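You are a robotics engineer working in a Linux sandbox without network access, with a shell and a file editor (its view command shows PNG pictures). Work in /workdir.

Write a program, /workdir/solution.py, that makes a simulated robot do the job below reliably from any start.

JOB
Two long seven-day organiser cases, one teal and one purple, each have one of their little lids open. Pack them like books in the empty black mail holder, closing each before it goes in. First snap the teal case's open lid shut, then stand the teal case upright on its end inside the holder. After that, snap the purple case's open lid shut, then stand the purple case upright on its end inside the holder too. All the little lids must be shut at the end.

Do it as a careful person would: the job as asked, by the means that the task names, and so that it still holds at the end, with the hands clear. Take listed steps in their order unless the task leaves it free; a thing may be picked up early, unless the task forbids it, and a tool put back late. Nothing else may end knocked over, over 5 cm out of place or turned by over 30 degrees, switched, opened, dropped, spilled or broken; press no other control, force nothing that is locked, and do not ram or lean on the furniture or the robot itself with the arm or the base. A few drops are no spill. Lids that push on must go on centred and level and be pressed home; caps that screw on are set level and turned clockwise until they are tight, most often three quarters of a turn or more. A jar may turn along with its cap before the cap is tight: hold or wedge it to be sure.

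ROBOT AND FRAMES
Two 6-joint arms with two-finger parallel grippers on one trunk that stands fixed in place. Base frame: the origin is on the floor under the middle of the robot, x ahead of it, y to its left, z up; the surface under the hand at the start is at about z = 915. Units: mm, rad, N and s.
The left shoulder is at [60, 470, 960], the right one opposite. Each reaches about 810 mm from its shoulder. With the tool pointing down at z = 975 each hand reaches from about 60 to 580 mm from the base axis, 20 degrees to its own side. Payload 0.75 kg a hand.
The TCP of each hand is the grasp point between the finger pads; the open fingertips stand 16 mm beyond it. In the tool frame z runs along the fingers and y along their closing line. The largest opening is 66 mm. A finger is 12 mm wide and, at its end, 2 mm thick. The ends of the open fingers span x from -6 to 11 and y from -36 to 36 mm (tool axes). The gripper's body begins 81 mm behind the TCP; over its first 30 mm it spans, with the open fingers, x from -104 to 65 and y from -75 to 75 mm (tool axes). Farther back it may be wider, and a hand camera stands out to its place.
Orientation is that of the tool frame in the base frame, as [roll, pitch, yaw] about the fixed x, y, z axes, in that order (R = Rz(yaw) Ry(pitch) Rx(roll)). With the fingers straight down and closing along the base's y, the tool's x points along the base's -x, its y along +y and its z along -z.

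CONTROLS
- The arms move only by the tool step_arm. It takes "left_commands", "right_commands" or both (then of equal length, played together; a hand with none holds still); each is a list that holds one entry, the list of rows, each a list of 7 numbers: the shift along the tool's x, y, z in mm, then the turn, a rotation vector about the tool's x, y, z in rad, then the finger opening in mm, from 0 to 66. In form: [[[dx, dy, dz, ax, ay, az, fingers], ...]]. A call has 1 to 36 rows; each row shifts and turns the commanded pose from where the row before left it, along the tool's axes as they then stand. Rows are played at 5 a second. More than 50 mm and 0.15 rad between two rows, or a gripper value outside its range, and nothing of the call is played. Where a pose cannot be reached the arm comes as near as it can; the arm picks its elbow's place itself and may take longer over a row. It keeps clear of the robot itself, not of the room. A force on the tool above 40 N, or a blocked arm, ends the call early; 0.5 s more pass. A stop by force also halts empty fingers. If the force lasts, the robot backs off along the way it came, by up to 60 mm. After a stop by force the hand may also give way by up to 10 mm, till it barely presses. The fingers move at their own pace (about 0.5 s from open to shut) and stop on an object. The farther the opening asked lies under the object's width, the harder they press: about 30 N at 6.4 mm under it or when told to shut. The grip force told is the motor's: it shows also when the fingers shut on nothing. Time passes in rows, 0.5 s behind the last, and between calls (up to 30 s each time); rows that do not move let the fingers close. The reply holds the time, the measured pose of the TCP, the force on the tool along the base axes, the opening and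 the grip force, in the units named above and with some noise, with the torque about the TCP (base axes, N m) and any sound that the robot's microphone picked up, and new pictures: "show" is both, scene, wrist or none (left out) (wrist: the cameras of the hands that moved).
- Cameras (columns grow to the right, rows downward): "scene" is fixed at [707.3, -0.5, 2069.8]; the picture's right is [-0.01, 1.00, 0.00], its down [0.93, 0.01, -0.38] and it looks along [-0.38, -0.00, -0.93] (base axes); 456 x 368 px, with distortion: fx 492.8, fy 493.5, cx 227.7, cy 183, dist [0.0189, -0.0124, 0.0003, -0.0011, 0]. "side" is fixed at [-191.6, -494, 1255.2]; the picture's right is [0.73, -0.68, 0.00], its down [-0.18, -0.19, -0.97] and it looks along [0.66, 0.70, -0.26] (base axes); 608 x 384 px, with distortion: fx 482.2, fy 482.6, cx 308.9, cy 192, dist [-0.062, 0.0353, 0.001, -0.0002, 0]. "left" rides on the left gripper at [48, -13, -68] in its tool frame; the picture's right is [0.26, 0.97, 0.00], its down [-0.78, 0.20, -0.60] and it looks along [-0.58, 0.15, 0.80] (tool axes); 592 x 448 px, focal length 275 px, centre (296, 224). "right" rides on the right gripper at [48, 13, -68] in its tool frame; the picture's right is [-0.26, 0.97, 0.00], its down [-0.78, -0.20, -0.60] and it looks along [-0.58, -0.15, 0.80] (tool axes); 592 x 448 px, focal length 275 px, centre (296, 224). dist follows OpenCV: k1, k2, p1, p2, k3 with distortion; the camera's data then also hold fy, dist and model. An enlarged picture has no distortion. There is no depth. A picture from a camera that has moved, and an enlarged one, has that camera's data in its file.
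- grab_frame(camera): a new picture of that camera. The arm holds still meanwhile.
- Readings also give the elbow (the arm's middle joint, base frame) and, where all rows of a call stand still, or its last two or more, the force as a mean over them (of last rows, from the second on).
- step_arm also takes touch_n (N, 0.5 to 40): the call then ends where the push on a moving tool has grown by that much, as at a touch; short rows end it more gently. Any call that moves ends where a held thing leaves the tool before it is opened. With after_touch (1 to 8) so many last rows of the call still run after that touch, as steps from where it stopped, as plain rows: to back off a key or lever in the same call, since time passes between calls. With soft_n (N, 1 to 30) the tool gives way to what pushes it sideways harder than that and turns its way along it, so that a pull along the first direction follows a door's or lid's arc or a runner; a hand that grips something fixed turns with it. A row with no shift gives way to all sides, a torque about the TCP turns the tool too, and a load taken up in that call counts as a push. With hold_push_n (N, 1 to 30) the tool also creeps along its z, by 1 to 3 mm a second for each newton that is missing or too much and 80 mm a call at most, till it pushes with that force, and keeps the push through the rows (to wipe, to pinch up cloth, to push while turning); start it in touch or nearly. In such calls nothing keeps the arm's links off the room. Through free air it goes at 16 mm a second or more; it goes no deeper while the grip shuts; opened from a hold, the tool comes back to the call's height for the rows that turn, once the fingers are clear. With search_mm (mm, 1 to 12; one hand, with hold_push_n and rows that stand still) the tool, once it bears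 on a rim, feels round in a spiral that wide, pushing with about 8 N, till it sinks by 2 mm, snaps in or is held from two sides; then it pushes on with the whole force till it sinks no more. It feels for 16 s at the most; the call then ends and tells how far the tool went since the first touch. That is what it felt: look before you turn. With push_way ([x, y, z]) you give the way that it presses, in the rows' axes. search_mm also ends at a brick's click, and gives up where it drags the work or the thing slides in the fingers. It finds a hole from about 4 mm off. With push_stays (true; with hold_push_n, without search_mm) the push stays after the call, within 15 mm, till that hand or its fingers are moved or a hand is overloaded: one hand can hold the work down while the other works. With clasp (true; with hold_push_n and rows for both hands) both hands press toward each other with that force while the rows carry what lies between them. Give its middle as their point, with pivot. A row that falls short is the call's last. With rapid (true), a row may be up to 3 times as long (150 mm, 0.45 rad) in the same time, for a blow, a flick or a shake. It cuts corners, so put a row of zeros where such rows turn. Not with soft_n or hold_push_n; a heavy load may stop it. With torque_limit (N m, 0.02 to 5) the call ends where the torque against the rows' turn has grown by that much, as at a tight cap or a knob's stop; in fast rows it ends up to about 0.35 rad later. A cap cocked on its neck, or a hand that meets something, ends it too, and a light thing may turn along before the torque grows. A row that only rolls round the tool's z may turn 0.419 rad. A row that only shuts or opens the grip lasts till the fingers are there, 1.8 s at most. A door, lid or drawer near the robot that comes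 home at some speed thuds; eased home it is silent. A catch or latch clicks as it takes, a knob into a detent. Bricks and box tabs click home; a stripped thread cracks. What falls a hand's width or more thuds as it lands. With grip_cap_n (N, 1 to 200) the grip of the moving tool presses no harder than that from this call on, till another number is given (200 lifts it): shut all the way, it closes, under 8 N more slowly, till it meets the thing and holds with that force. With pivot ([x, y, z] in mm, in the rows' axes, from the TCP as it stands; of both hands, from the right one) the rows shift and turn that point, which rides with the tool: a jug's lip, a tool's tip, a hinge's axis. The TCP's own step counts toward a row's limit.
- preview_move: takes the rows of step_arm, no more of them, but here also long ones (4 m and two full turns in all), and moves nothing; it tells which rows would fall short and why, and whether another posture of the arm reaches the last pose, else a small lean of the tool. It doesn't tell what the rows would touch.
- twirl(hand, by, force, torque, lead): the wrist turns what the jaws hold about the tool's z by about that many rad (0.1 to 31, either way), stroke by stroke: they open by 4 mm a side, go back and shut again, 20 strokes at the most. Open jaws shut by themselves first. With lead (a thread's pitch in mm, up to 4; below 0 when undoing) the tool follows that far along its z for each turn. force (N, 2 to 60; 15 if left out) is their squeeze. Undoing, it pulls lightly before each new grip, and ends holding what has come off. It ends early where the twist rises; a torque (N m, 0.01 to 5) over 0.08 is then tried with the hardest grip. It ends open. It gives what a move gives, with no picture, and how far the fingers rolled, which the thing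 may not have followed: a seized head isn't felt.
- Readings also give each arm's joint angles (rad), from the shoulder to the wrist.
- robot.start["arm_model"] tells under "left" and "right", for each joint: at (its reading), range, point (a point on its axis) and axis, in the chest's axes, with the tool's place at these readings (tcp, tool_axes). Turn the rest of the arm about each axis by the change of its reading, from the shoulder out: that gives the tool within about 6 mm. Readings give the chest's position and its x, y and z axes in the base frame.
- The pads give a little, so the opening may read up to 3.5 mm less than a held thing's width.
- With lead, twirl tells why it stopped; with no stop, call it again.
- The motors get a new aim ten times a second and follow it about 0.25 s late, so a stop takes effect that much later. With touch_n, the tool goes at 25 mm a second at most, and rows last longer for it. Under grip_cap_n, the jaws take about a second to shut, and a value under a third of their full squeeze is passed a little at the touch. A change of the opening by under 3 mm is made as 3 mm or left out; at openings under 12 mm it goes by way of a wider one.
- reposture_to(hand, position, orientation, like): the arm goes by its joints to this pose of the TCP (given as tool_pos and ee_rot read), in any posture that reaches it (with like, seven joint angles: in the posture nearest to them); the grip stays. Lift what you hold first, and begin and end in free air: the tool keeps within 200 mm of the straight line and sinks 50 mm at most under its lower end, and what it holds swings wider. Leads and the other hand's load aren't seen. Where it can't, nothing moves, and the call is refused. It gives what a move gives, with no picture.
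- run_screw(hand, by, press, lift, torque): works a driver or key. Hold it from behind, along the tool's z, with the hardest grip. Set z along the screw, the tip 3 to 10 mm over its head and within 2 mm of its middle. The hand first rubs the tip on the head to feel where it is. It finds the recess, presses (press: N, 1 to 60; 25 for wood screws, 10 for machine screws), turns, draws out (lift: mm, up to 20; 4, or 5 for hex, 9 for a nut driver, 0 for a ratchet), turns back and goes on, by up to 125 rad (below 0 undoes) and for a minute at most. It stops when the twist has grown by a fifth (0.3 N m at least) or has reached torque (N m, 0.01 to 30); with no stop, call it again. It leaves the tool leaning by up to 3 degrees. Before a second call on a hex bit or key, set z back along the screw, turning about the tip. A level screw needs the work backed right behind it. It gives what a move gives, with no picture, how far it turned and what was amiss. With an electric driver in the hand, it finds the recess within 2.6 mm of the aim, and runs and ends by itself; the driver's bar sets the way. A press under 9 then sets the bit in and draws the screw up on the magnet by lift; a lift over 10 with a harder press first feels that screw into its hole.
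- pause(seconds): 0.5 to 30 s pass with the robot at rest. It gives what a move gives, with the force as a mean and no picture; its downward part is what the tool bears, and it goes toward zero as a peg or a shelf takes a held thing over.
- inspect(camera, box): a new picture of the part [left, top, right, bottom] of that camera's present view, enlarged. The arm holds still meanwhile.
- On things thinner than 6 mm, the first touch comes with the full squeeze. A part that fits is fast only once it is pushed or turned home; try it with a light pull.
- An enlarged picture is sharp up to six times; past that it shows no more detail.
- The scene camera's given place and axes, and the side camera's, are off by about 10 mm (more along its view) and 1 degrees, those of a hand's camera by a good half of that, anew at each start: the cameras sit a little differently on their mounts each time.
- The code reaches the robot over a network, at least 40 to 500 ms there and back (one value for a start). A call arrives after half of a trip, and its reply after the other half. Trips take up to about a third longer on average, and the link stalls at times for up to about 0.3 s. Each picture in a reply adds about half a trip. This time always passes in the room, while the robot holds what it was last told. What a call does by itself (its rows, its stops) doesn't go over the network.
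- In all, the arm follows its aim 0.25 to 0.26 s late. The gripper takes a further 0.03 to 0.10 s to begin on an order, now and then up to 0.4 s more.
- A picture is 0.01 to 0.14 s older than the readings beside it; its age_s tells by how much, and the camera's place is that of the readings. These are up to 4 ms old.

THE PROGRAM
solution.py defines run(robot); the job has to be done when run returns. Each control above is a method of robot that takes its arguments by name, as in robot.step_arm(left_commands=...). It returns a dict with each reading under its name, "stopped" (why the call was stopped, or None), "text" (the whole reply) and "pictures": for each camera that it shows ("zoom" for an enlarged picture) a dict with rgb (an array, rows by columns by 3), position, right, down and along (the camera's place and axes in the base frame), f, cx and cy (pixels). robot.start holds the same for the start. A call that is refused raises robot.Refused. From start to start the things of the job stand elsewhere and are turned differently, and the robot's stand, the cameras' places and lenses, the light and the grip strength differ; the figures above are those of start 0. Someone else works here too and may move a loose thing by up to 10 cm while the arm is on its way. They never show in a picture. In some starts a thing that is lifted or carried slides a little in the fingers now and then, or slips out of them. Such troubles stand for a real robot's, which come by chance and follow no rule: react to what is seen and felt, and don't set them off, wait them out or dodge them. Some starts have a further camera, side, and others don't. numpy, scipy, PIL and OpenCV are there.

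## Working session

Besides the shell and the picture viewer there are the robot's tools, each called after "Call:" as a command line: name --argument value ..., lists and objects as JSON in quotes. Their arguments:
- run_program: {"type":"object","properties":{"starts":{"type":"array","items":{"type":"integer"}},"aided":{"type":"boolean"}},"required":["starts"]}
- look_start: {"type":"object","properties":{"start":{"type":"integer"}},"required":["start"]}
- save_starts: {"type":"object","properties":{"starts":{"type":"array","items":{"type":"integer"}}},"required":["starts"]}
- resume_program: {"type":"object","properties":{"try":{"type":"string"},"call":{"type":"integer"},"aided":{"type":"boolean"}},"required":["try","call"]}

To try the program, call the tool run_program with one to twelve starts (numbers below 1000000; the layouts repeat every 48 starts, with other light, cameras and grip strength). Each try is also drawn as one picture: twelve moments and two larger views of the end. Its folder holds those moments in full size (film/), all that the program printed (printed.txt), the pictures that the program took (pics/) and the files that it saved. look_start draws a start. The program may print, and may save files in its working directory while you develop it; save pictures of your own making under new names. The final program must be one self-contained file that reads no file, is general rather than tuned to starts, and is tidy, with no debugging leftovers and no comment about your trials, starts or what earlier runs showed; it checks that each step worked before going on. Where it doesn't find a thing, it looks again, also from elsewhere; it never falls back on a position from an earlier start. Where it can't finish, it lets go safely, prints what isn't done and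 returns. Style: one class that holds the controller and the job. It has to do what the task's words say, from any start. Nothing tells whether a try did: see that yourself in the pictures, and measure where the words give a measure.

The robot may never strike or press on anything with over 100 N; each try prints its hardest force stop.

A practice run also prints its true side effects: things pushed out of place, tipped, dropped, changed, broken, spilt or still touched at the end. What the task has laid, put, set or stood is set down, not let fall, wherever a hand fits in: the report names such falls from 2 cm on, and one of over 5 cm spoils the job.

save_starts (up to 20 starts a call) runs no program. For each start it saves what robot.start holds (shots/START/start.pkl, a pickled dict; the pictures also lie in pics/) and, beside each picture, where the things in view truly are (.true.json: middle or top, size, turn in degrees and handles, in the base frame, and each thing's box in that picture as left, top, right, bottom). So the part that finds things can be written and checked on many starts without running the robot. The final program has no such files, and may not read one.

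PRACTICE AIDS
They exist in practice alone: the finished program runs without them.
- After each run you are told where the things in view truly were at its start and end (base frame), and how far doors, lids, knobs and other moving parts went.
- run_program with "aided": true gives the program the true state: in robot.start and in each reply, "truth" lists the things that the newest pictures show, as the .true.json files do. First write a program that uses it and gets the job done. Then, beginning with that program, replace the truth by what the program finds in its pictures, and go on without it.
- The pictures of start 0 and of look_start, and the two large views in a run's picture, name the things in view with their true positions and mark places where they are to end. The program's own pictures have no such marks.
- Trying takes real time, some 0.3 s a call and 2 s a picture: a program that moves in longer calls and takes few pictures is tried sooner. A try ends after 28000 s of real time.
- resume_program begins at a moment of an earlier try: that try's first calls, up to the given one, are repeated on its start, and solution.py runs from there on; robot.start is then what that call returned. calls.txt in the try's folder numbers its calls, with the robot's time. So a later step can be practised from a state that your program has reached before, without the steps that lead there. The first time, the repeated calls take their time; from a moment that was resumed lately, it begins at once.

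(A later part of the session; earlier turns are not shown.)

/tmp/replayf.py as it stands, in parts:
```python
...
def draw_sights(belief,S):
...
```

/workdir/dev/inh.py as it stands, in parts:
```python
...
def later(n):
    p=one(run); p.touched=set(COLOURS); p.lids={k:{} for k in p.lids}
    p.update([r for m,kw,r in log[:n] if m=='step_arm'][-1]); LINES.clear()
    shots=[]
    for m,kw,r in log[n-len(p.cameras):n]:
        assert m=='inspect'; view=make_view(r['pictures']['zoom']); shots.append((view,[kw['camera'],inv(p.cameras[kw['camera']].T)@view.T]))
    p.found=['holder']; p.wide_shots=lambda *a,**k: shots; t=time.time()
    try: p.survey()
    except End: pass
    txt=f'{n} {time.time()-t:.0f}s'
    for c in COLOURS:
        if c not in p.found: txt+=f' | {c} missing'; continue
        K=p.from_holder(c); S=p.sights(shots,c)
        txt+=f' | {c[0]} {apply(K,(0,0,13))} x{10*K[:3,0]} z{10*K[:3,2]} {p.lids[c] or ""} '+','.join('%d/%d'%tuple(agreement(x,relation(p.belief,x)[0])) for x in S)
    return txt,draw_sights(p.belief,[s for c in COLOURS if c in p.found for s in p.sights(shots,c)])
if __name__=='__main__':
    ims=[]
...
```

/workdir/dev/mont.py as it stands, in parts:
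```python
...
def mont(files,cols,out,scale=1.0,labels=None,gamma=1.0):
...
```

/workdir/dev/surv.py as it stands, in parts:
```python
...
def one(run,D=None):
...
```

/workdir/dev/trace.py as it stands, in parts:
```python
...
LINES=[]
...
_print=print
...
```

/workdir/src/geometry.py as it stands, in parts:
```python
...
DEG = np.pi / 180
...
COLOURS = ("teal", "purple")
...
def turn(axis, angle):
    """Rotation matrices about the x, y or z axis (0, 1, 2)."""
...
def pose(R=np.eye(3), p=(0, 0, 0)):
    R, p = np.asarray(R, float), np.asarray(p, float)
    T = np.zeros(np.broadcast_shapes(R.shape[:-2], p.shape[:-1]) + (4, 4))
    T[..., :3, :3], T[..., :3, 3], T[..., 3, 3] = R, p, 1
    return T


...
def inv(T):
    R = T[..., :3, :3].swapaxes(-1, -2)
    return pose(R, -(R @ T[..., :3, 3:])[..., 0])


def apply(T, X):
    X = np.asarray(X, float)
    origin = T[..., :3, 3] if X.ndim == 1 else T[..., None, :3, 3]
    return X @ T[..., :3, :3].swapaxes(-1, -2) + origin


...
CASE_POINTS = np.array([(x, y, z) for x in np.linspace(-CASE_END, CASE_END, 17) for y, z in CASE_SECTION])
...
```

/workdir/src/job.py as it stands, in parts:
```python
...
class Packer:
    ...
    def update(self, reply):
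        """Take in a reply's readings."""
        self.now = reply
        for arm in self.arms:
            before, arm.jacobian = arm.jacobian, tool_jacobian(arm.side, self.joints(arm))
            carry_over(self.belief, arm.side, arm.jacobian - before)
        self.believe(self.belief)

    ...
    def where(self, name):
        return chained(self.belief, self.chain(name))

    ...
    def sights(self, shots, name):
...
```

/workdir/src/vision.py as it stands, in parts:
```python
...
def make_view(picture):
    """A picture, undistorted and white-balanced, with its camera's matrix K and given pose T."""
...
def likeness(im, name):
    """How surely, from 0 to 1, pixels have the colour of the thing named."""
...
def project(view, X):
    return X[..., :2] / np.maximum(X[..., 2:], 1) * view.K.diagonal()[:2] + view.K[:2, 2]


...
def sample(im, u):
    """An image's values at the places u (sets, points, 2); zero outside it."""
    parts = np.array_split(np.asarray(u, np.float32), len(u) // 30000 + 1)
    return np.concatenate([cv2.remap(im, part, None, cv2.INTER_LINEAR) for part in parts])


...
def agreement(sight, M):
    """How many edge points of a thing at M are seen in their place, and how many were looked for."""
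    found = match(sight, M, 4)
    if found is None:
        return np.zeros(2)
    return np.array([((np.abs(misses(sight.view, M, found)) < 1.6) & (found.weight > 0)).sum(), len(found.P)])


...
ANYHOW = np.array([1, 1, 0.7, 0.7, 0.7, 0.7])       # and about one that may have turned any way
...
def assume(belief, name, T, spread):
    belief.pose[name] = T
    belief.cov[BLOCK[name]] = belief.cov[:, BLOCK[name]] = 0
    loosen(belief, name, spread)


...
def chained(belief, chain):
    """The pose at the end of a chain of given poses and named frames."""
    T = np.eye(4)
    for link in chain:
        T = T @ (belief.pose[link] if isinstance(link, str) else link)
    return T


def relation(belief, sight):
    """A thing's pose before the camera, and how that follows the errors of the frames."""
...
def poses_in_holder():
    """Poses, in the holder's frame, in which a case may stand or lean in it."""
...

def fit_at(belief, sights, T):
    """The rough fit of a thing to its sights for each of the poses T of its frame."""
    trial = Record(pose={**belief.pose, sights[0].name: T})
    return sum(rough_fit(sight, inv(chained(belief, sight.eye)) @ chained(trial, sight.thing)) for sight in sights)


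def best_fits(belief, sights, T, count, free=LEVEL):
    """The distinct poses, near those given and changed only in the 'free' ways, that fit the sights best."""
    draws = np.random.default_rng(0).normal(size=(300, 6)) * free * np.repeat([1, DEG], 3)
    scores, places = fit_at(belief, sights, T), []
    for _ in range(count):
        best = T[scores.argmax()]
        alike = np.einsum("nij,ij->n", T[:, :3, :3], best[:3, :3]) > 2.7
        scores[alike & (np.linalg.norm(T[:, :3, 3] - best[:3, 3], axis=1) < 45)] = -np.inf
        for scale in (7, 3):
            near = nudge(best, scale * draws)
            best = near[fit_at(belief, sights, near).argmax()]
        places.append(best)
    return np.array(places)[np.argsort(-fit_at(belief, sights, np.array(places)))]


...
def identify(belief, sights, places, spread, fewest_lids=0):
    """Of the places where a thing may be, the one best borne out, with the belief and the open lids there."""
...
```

View /tmp/a.png

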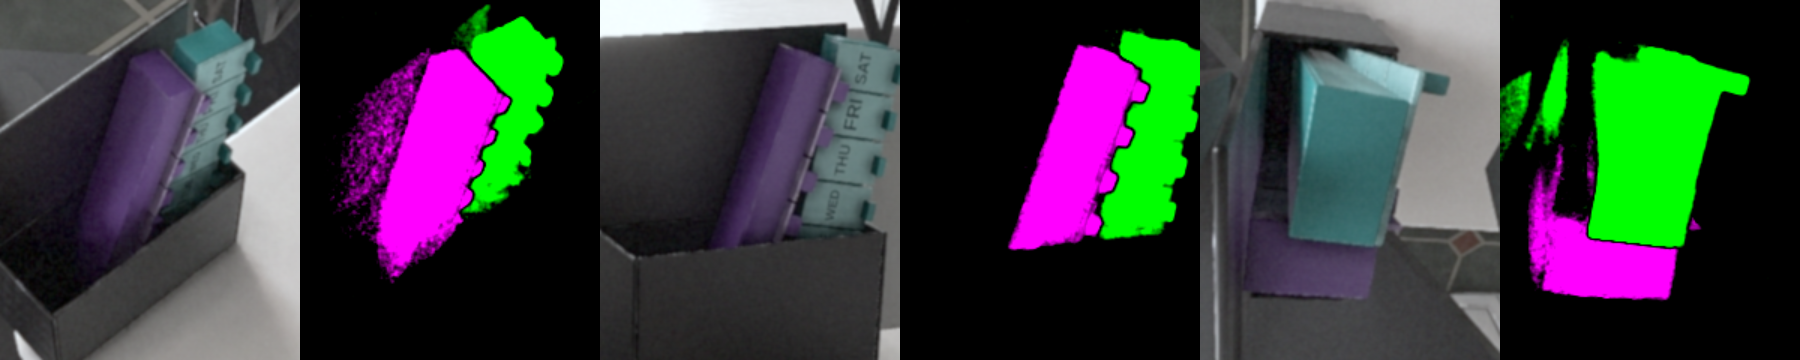

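```bash
cd /workdir; export OMP_NUM_THREADS=1 OPENBLAS_NUM_THREADS=1; cat > /tmp/inh3.py <<'EOF'
import sys
B=sys.argv[1:]; sys.argv=['x','020_start376']; __name__='y'
exec(open('/workdir/dev/inh.py').read())
__name__='__main__'
def patch_of(view,name):
    return cv2.morphologyEx((likeness(view.im, name) > 0.7).astype(np.uint8), cv2.MORPH_OPEN, np.ones((4, 4)))
def patch_fit(sight, M):
    patches = {name: patch_of(sight.view,name) for name in COLOURS}
    outlines = cv2.findContours(patches[sight.name], cv2.RETR_EXTERNAL, cv2.CHAIN_APPROX_SIMPLE)[0]
    if not outlines:
        return np.zeros(len(M))
    ways = turn(2, np.arange(0, 360, 6) * DEG)[:, :2, 0].T
    extent = (max(outlines, key=cv2.contourArea)[:, 0] @ ways).max(0)
    off = cv2.distanceTransform(1 - np.maximum(*patches.values()), cv2.DIST_L2, 3)
    scores=[]
    for part in np.array_split(M, len(M) // 5000 + 1):
        X = apply(part, CASE_POINTS)
        u, scale = project(sight.view, X), part[:, 2, 3:] / sight.view.K[0, 0]
        stray = np.minimum(sample(off, u) * scale, 12) * (sample(sight.depth, u) > X[..., 2])
        bare = np.clip((extent - (u[:, np.r_[:6, -6:0]] @ ways).max(1)) * scale, 0, 12)
        scores.append(-stray.mean(1) - bare.mean(1))
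    return np.concatenate(scores)
def fit_at(belief, sights, T):
    trial = Record(pose={**belief.pose, sights[0].name: T})
    return sum(patch_fit(sight, inv(chained(belief, sight.eye)) @ chained(trial, sight.thing)) for sight in sights)
def setup(n):
    p=one(run); p.touched=set(COLOURS); p.lids={k:{} for k in p.lids}
    p.update([r for m,kw,r in log[:n] if m=='step_arm'][-1]); LINES.clear()
    shots=[]
    for m,kw,r in log[n-len(p.cameras):n]:
        view=make_view(r['pictures']['zoom']); shots.append((view,[kw['camera'],inv(p.cameras[kw['camera']].T)@view.T]))
    p.found=['holder']; return p,shots
_fa=fit_at
def job(a):
    global fit_at
    n,c=a; exec(open('/workdir/src/vision.py').read().split('def fit_at')[1].split('def best_fits')[0].join(['def fit_at','']),globals())
    p,shots=setup(n); fit_at=_fa; H=p.where('holder'); S=p.sights(shots,c); o=COLOURS[c=='teal']; txt=f'{n} {c}\n'; t=time.time()
    assume(p.belief,c,H,ANYHOW); T=best_fits(p.belief,S,H@poses_in_holder(),10,ANYHOW); F=fit_at(p.belief,S,T); best=None; txt+=f'{time.time()-t:.0f}s\n'
    for s in S: s.depth[cv2.erode(patch_of(s.view,o),np.ones((3,3)))>0]=0
    for X,f in zip(T,F):
        r=identify(p.belief,S,[X],float(B[1])*ANYHOW); K0=inv(H)@X; K=inv(r.belief.pose['holder'])@r.belief.pose[c]
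        txt+=f'  {f:.2f} {apply(K0,(0,0,13)).round()} x{(10*K0[:3,0]).round()} z{(10*K0[:3,2]).round()} -> {apply(K,(0,0,13)).round()} x{(10*K[:3,0]).round()} z{(10*K[:3,2]).round()} {r.score} {list(r.lids)} '+','.join('%d/%d'%tuple(agreement(x,relation(r.belief,x)[0])) for x in S)+'\n'
        if best is None or r.score>best.score: best=r
    return txt,draw_sights(best.belief,S)
ims=[]
for txt,im in Pool(2).imap(job,[(int(n),c) for n in B[0].split(',') for c in COLOURS],1): _print(txt,flush=True); ims+=im
mont([cv2.resize(i[:260,50:330],None,fx=1.6,fy=1.6) for i in ims[:8]],4,'/tmp/a.png',1)
EOF
timeout 570 python -W ignore /tmp/inh3.py 578,773 3 2>&1 | tail -60
```

```text
578 teal
3s
  -0.79 [ 63.   1. 127.] x[ -3.  -1. -10.] z[ 9.  2. -3.] -> [ 65.   1. 127.] x[ -3.  -1. -10.] z[ 9.  2. -3.] -2 [] 34/101,70/112
  -0.83 [ 64.   4. 128.] x[ 3.  0. 10.] z[  0. -10.   0.] -> [ 66.  -0. 127.] x[ 2.  0. 10.] z[  0. -10.   0.] 106 [] 96/156,116/162
  -0.89 [ 81.  -4. 123.] x[ 2.  0. 10.] z[-1. 10. -0.] -> [ 83.  -1. 123.] x[ 2.  0. 10.] z[-1. 10. -0.] -30 [] 30/71,31/81
  -0.92 [ 81.   3. 123.] x[ -2.   0. -10.] z[-9. -4.  2.] -> [ 83.   1. 123.] x[ -2.   0. -10.] z[-9. -4.  2.] -32 [] 74/150,47/159
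  -0.97 [ 82.   0. 124.] x[ -2.  -1. -10.] z[-10.   1.   2.] -> [ 82.  -5. 123.] x[ -2.  -0. -10.] z[-10.   1.   2.] -60 [] 26/145,53/173
  -1.86 [ 84.  13. 130.] x[ 2.  0. 10.] z[-6. -8.  1.] -> [ 83.  10. 126.] x[ 1. -0. 10.] z[-6. -8.  1.] -59 [] 27/123,64/157
  -1.93 [ 76.  -2. 128.] x[ 2. -0. 10.] z[ 6.  8. -1.] -> [ 78.  -3. 126.] x[ 2. -0. 10.] z[ 6.  8. -1.] -3 [5] 29/72,45/99
  -2.14 [ 82.  -4. 132.] x[ -1.  -1. -10.] z[ -0. -10.   1.] -> [ 81.  -4. 129.] x[ -1.  -1. -10.] z[ -0. -10.   1.] -46 [] 54/124,18/143
  -2.41 [ 63. -10. 135.] x[ -3.  -1. -10.] z[ 4.  9. -2.] -> [ 69. -13. 135.] x[ -3.  -1. -10.] z[ 4.  9. -2.] -55 [] 25/75,25/86
  -2.44 [ 74.   1. 131.] x[ 3.  1. 10.] z[-10.  -1.   3.] -> [ 76.  -3. 126.] x[ 2.  0. 10.] z[-10.  -1.   2.] -28 [5] 36/136,66/152

578 purple
3s
  -0.11 [ 37.  10. 117.] x[-3. -0. -9.] z[-9. -2.  3.] -> [ 33.  11. 117.] x[-3. -0. -9.] z[-9. -2.  3.] 32 [] 71/121,73/135
  -0.19 [ 42.  11. 119.] x[ 3. -0. 10.] z[ 2. 10. -0.] -> [ 36.  14. 118.] x[ 3. -0. 10.] z[ 1. 10. -0.] -25 [] 16/27,24/85
  -0.20 [ 25.  16. 124.] x[-3. -0. -9.] z[ 9.  2. -3.] -> [ 18.  16. 122.] x[-3. -0. -9.] z[ 9.  2. -3.] -2 [] 19/83,65/102
  -0.24 [ 29.  23. 120.] x[ 3. -0. 10.] z[ -2. -10.   0.] -> [ 28.  21. 119.] x[ 3. -0. 10.] z[ -2. -10.   0.] -15 [] 58/143,74/136
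  -0.28 [ 33.   4. 117.] x[ -3.   0. -10.] z[-9.  3.  3.] -> [ 32.   8. 118.] x[ -3.  -0. -10.] z[-9.  3.  3.] -60 [] 16/124,26/128
  -0.61 [ 24.   4. 124.] x[ 3. -0. 10.] z[ 8.  5. -2.] -> [ 18.   4. 123.] x[ 3. -0. 10.] z[ 8.  6. -2.] -18 [] 20/63,49/93
  -0.67 [ 27.  10. 136.] x[-3. -0. -9.] z[ 7.  7. -2.] -> [ 23.   7. 136.] x[-3.  0. -9.] z[ 7.  7. -2.] -26 [] 20/48,33/84
  -0.71 [ 30.  21. 125.] x[3. 0. 9.] z[-6. -7.  2.] -> [ 25.  20. 121.] x[ 3. -0.  9.] z[-7. -7.  2.] -39 [5] 58/166,57/150
  -0.72 [ 36.  20. 119.] x[-3. -0. -9.] z[-5. -9.  2.] -> [ 31.  18. 118.] x[ -3.   0. -10.] z[-5. -9.  2.] -60 [] 22/115,47/171
  -0.94 [ 34.  22. 118.] x[ -3.  -0. -10.] z[ -1. -10.   0.] -> [ 34.  20. 117.] x[ -3.  -0. -10.] z[ -1. -10.   0.] -50 [] 16/94,46/112

773 teal
3s
  -0.99 [ 63.   8. 100.] x[ 7. -0.  7.] z[-5. -7.  5.] -> [ 63.   8. 100.] x[ 7. -0.  7.] z[-5. -7.  5.] 29 [] 58/127,69/98
  -1.14 [ 60.  -9. 103.] x[ 8. -0.  7.] z[ 3.  9. -3.] -> [ 58.  -5. 102.] x[8. 0. 6.] z[ 3.  9. -3.] -11 [] 31/71,28/58
  -1.19 [ 56.   8. 106.] x[ 7. -0.  7.] z[ -2. -10.   2.] -> [ 55.   2. 106.] x[ 7. -0.  7.] z[ -2. -10.   2.] 91 [] 94/118,64/107
  -1.19 [ 56.  -2. 107.] x[-7.  0. -7.] z[ 3.  9. -4.] -> [ 55.  -2. 106.] x[-7. -0. -7.] z[ 3.  9. -4.] 44 [] 41/57,42/65
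  -1.24 [ 62.  -9. 103.] x[7. 1. 7.] z[ 7.  1. -7.] -> [ 61. -10. 102.] x[7. 1. 7.] z[ 7.  1. -7.] -22 [] 24/68,33/68
  -1.30 [ 62.   2. 104.] x[ 7. -0.  7.] z[-7. -2.  7.] -> [ 59.   1. 102.] x[ 7. -0.  7.] z[-7. -2.  7.] -49 [] 53/138,42/103
  -1.34 [68. -2. 94.] x[-7.  0. -7.] z[-7. -3.  7.] -> [69.  0. 94.] x[-7. -0. -7.] z[-7. -3.  7.] -30 [] 70/140,31/119
  -1.48 [ 52.  -4. 114.] x[-7. -0. -7.] z[ 6.  5. -6.] -> [ 50.  -3. 114.] x[-7. -0. -7.] z[ 6.  5. -6.] -33 [] 37/77,22/77
  -1.75 [ 65.  -6. 106.] x[-7.  1. -7.] z[-4.  8.  5.] -> [ 60.  -7. 105.] x[-7.  0. -7.] z[-5.  8.  5.] -52 [] 32/123,27/76
  -1.81 [ 72.  -3. 101.] x[-7. -1. -7.] z[ -0. -10.   1.] -> [61. -5. 99.] x[-7. -1. -7.] z[ -0. -10.   1.] -9 [] 50/118,53/97

773 purple
3s
  -0.17 [12.  3. 94.] x[-7. -0. -7.] z[-7.  1.  7.] -> [13.  5. 94.] x[-7. -1. -7.] z[-7.  1.  7.] -31 [] 27/99,45/91
  -0.25 [ 11.  14. 102.] x[-7. -0. -7.] z[ 7.  0. -7.] -> [ -0.  14. 101.] x[-7. -0. -7.] z[ 7.  0. -7.] 16 [] 23/68,55/72
  -0.32 [20.  7. 94.] x[7. 0. 7.] z[ 1. 10. -2.] -> [17.  7. 94.] x[7. 1. 7.] z[ 1. 10. -2.] -29 [] 7/23,23/66
  -0.38 [15. 12. 98.] x[ 7. -0.  7.] z[-4. -9.  4.] -> [ 8. 13. 96.] x[7. 0. 7.] z[-4. -9.  4.] -58 [] 26/134,30/88
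  -0.52 [ 25.  16. 109.] x[7. 0. 7.] z[  0. -10.   1.] -> [ 24.  17. 109.] x[7. 0. 7.] z[  0. -10.   1.] -30 [] 20/127,61/122
  -0.53 [  9.   2. 105.] x[8. 1. 6.] z[ 6.  3. -7.] -> [  8.   3. 105.] x[8. 1. 7.] z[ 6.  3. -7.] -10 [] 22/54,25/50
  -0.69 [ 19.   7. 111.] x[-7. -0. -7.] z[ 3.  9. -3.] -> [ 16.   7. 112.] x[-7. -0. -7.] z[ 3.  9. -3.] 3 [] 11/26,60/113
  -0.81 [13.  8. 98.] x[-7. -1. -7.] z[-2. -9.  3.] -> [11.  9. 98.] x[-7. -1. -7.] z[-2. -9.  3.] -58 [] 15/104,50/128
  -0.96 [  7.  -2. 106.] x[-8. -1. -6.] z[-4.  8.  5.] -> [ -0.   1. 105.] x[-7. -1. -7.] z[-5.  8.  4.] 18 [] 3/121,65/82
  -1.05 [ 18.  12. 105.] x[-7. -1. -7.] z[ 6. -6. -6.] -> [  7.  15. 107.] x[-7. -1. -7.] z[ 6. -6. -5.] -60 [] 19/87,29/101
```

View /tmp/a.png

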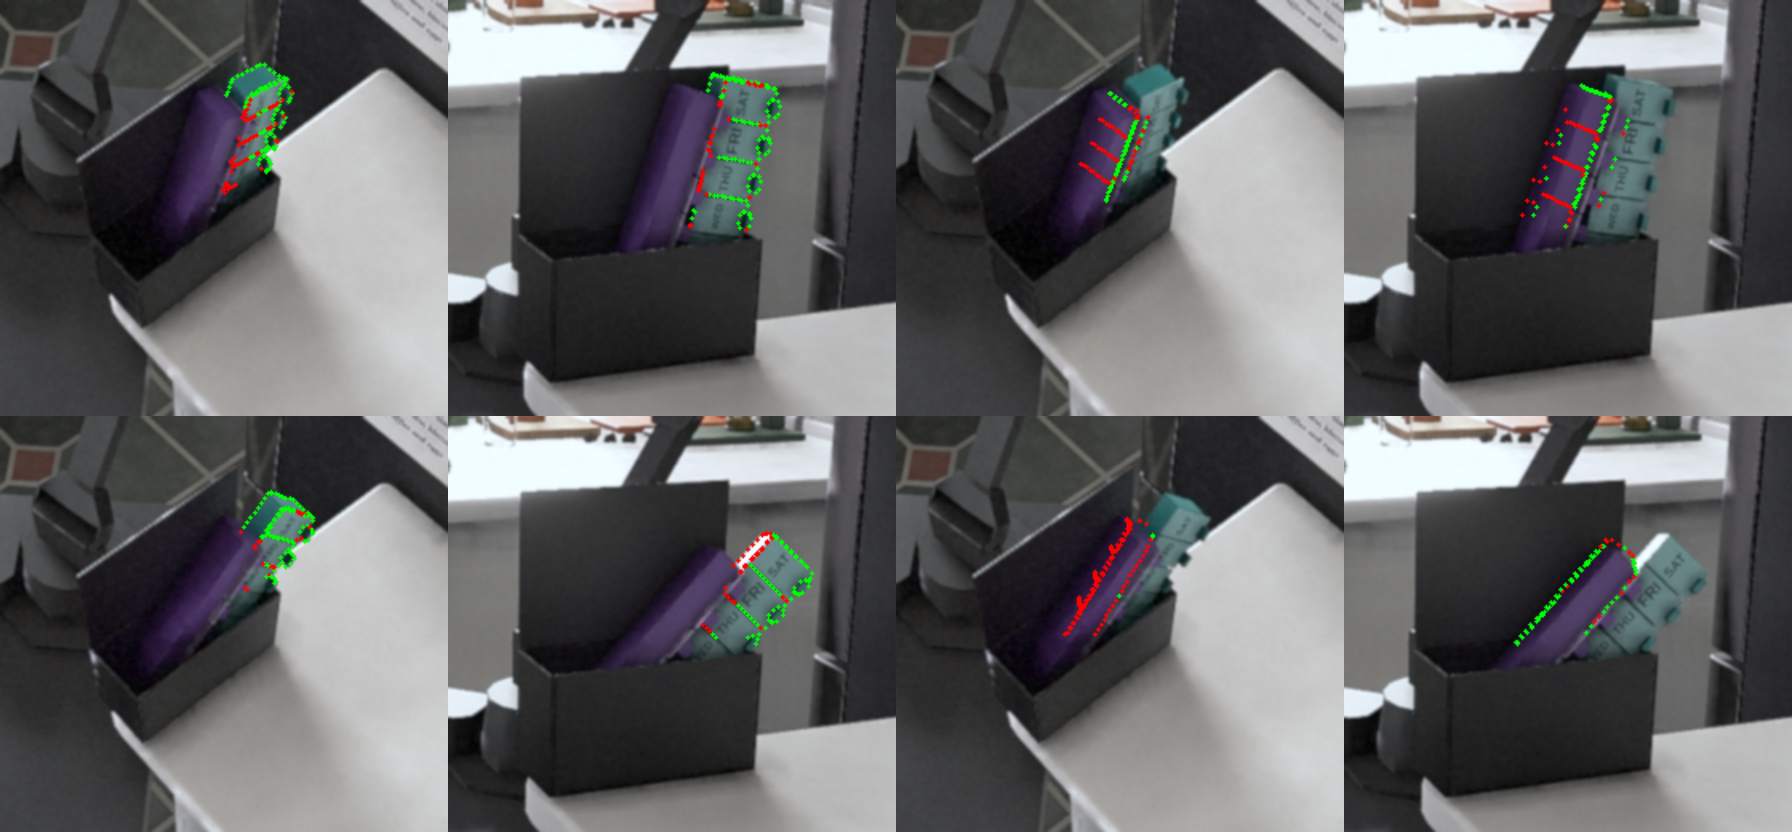

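```bash
cd /workdir; ls; ls runs | tail -30; wc -l src/*.py; cat src/mk.sh
```

```text
dev
pics
runs
shots
solution.py
src
start0
018_start350
018_start351
018_start352
018_start353
018_start354
018_start355
018_start356
018_start358
018_start359
019_start353
019_start360
019_start361
019_start362
019_start364
019_start365
019_start366
019_start368
019_start369
019_start370
020_start360
020_start371
020_start372
020_start373
020_start374
020_start376
020_start377
020_start379
020_start380
020_start381
020_start383
   320 src/geometry.py
   773 src/job.py
   462 src/planning.py
   485 src/vision.py
  2040 total
#!/bin/bash
# mk.sh [trace]
cd /workdir; cat src/geometry.py src/vision.py src/planning.py src/job.py > solution.py
for x in "$@"; do cat dev/$x.py >> solution.py; done
python -c "compile(open('solution.py').read(),'s','exec')"
```

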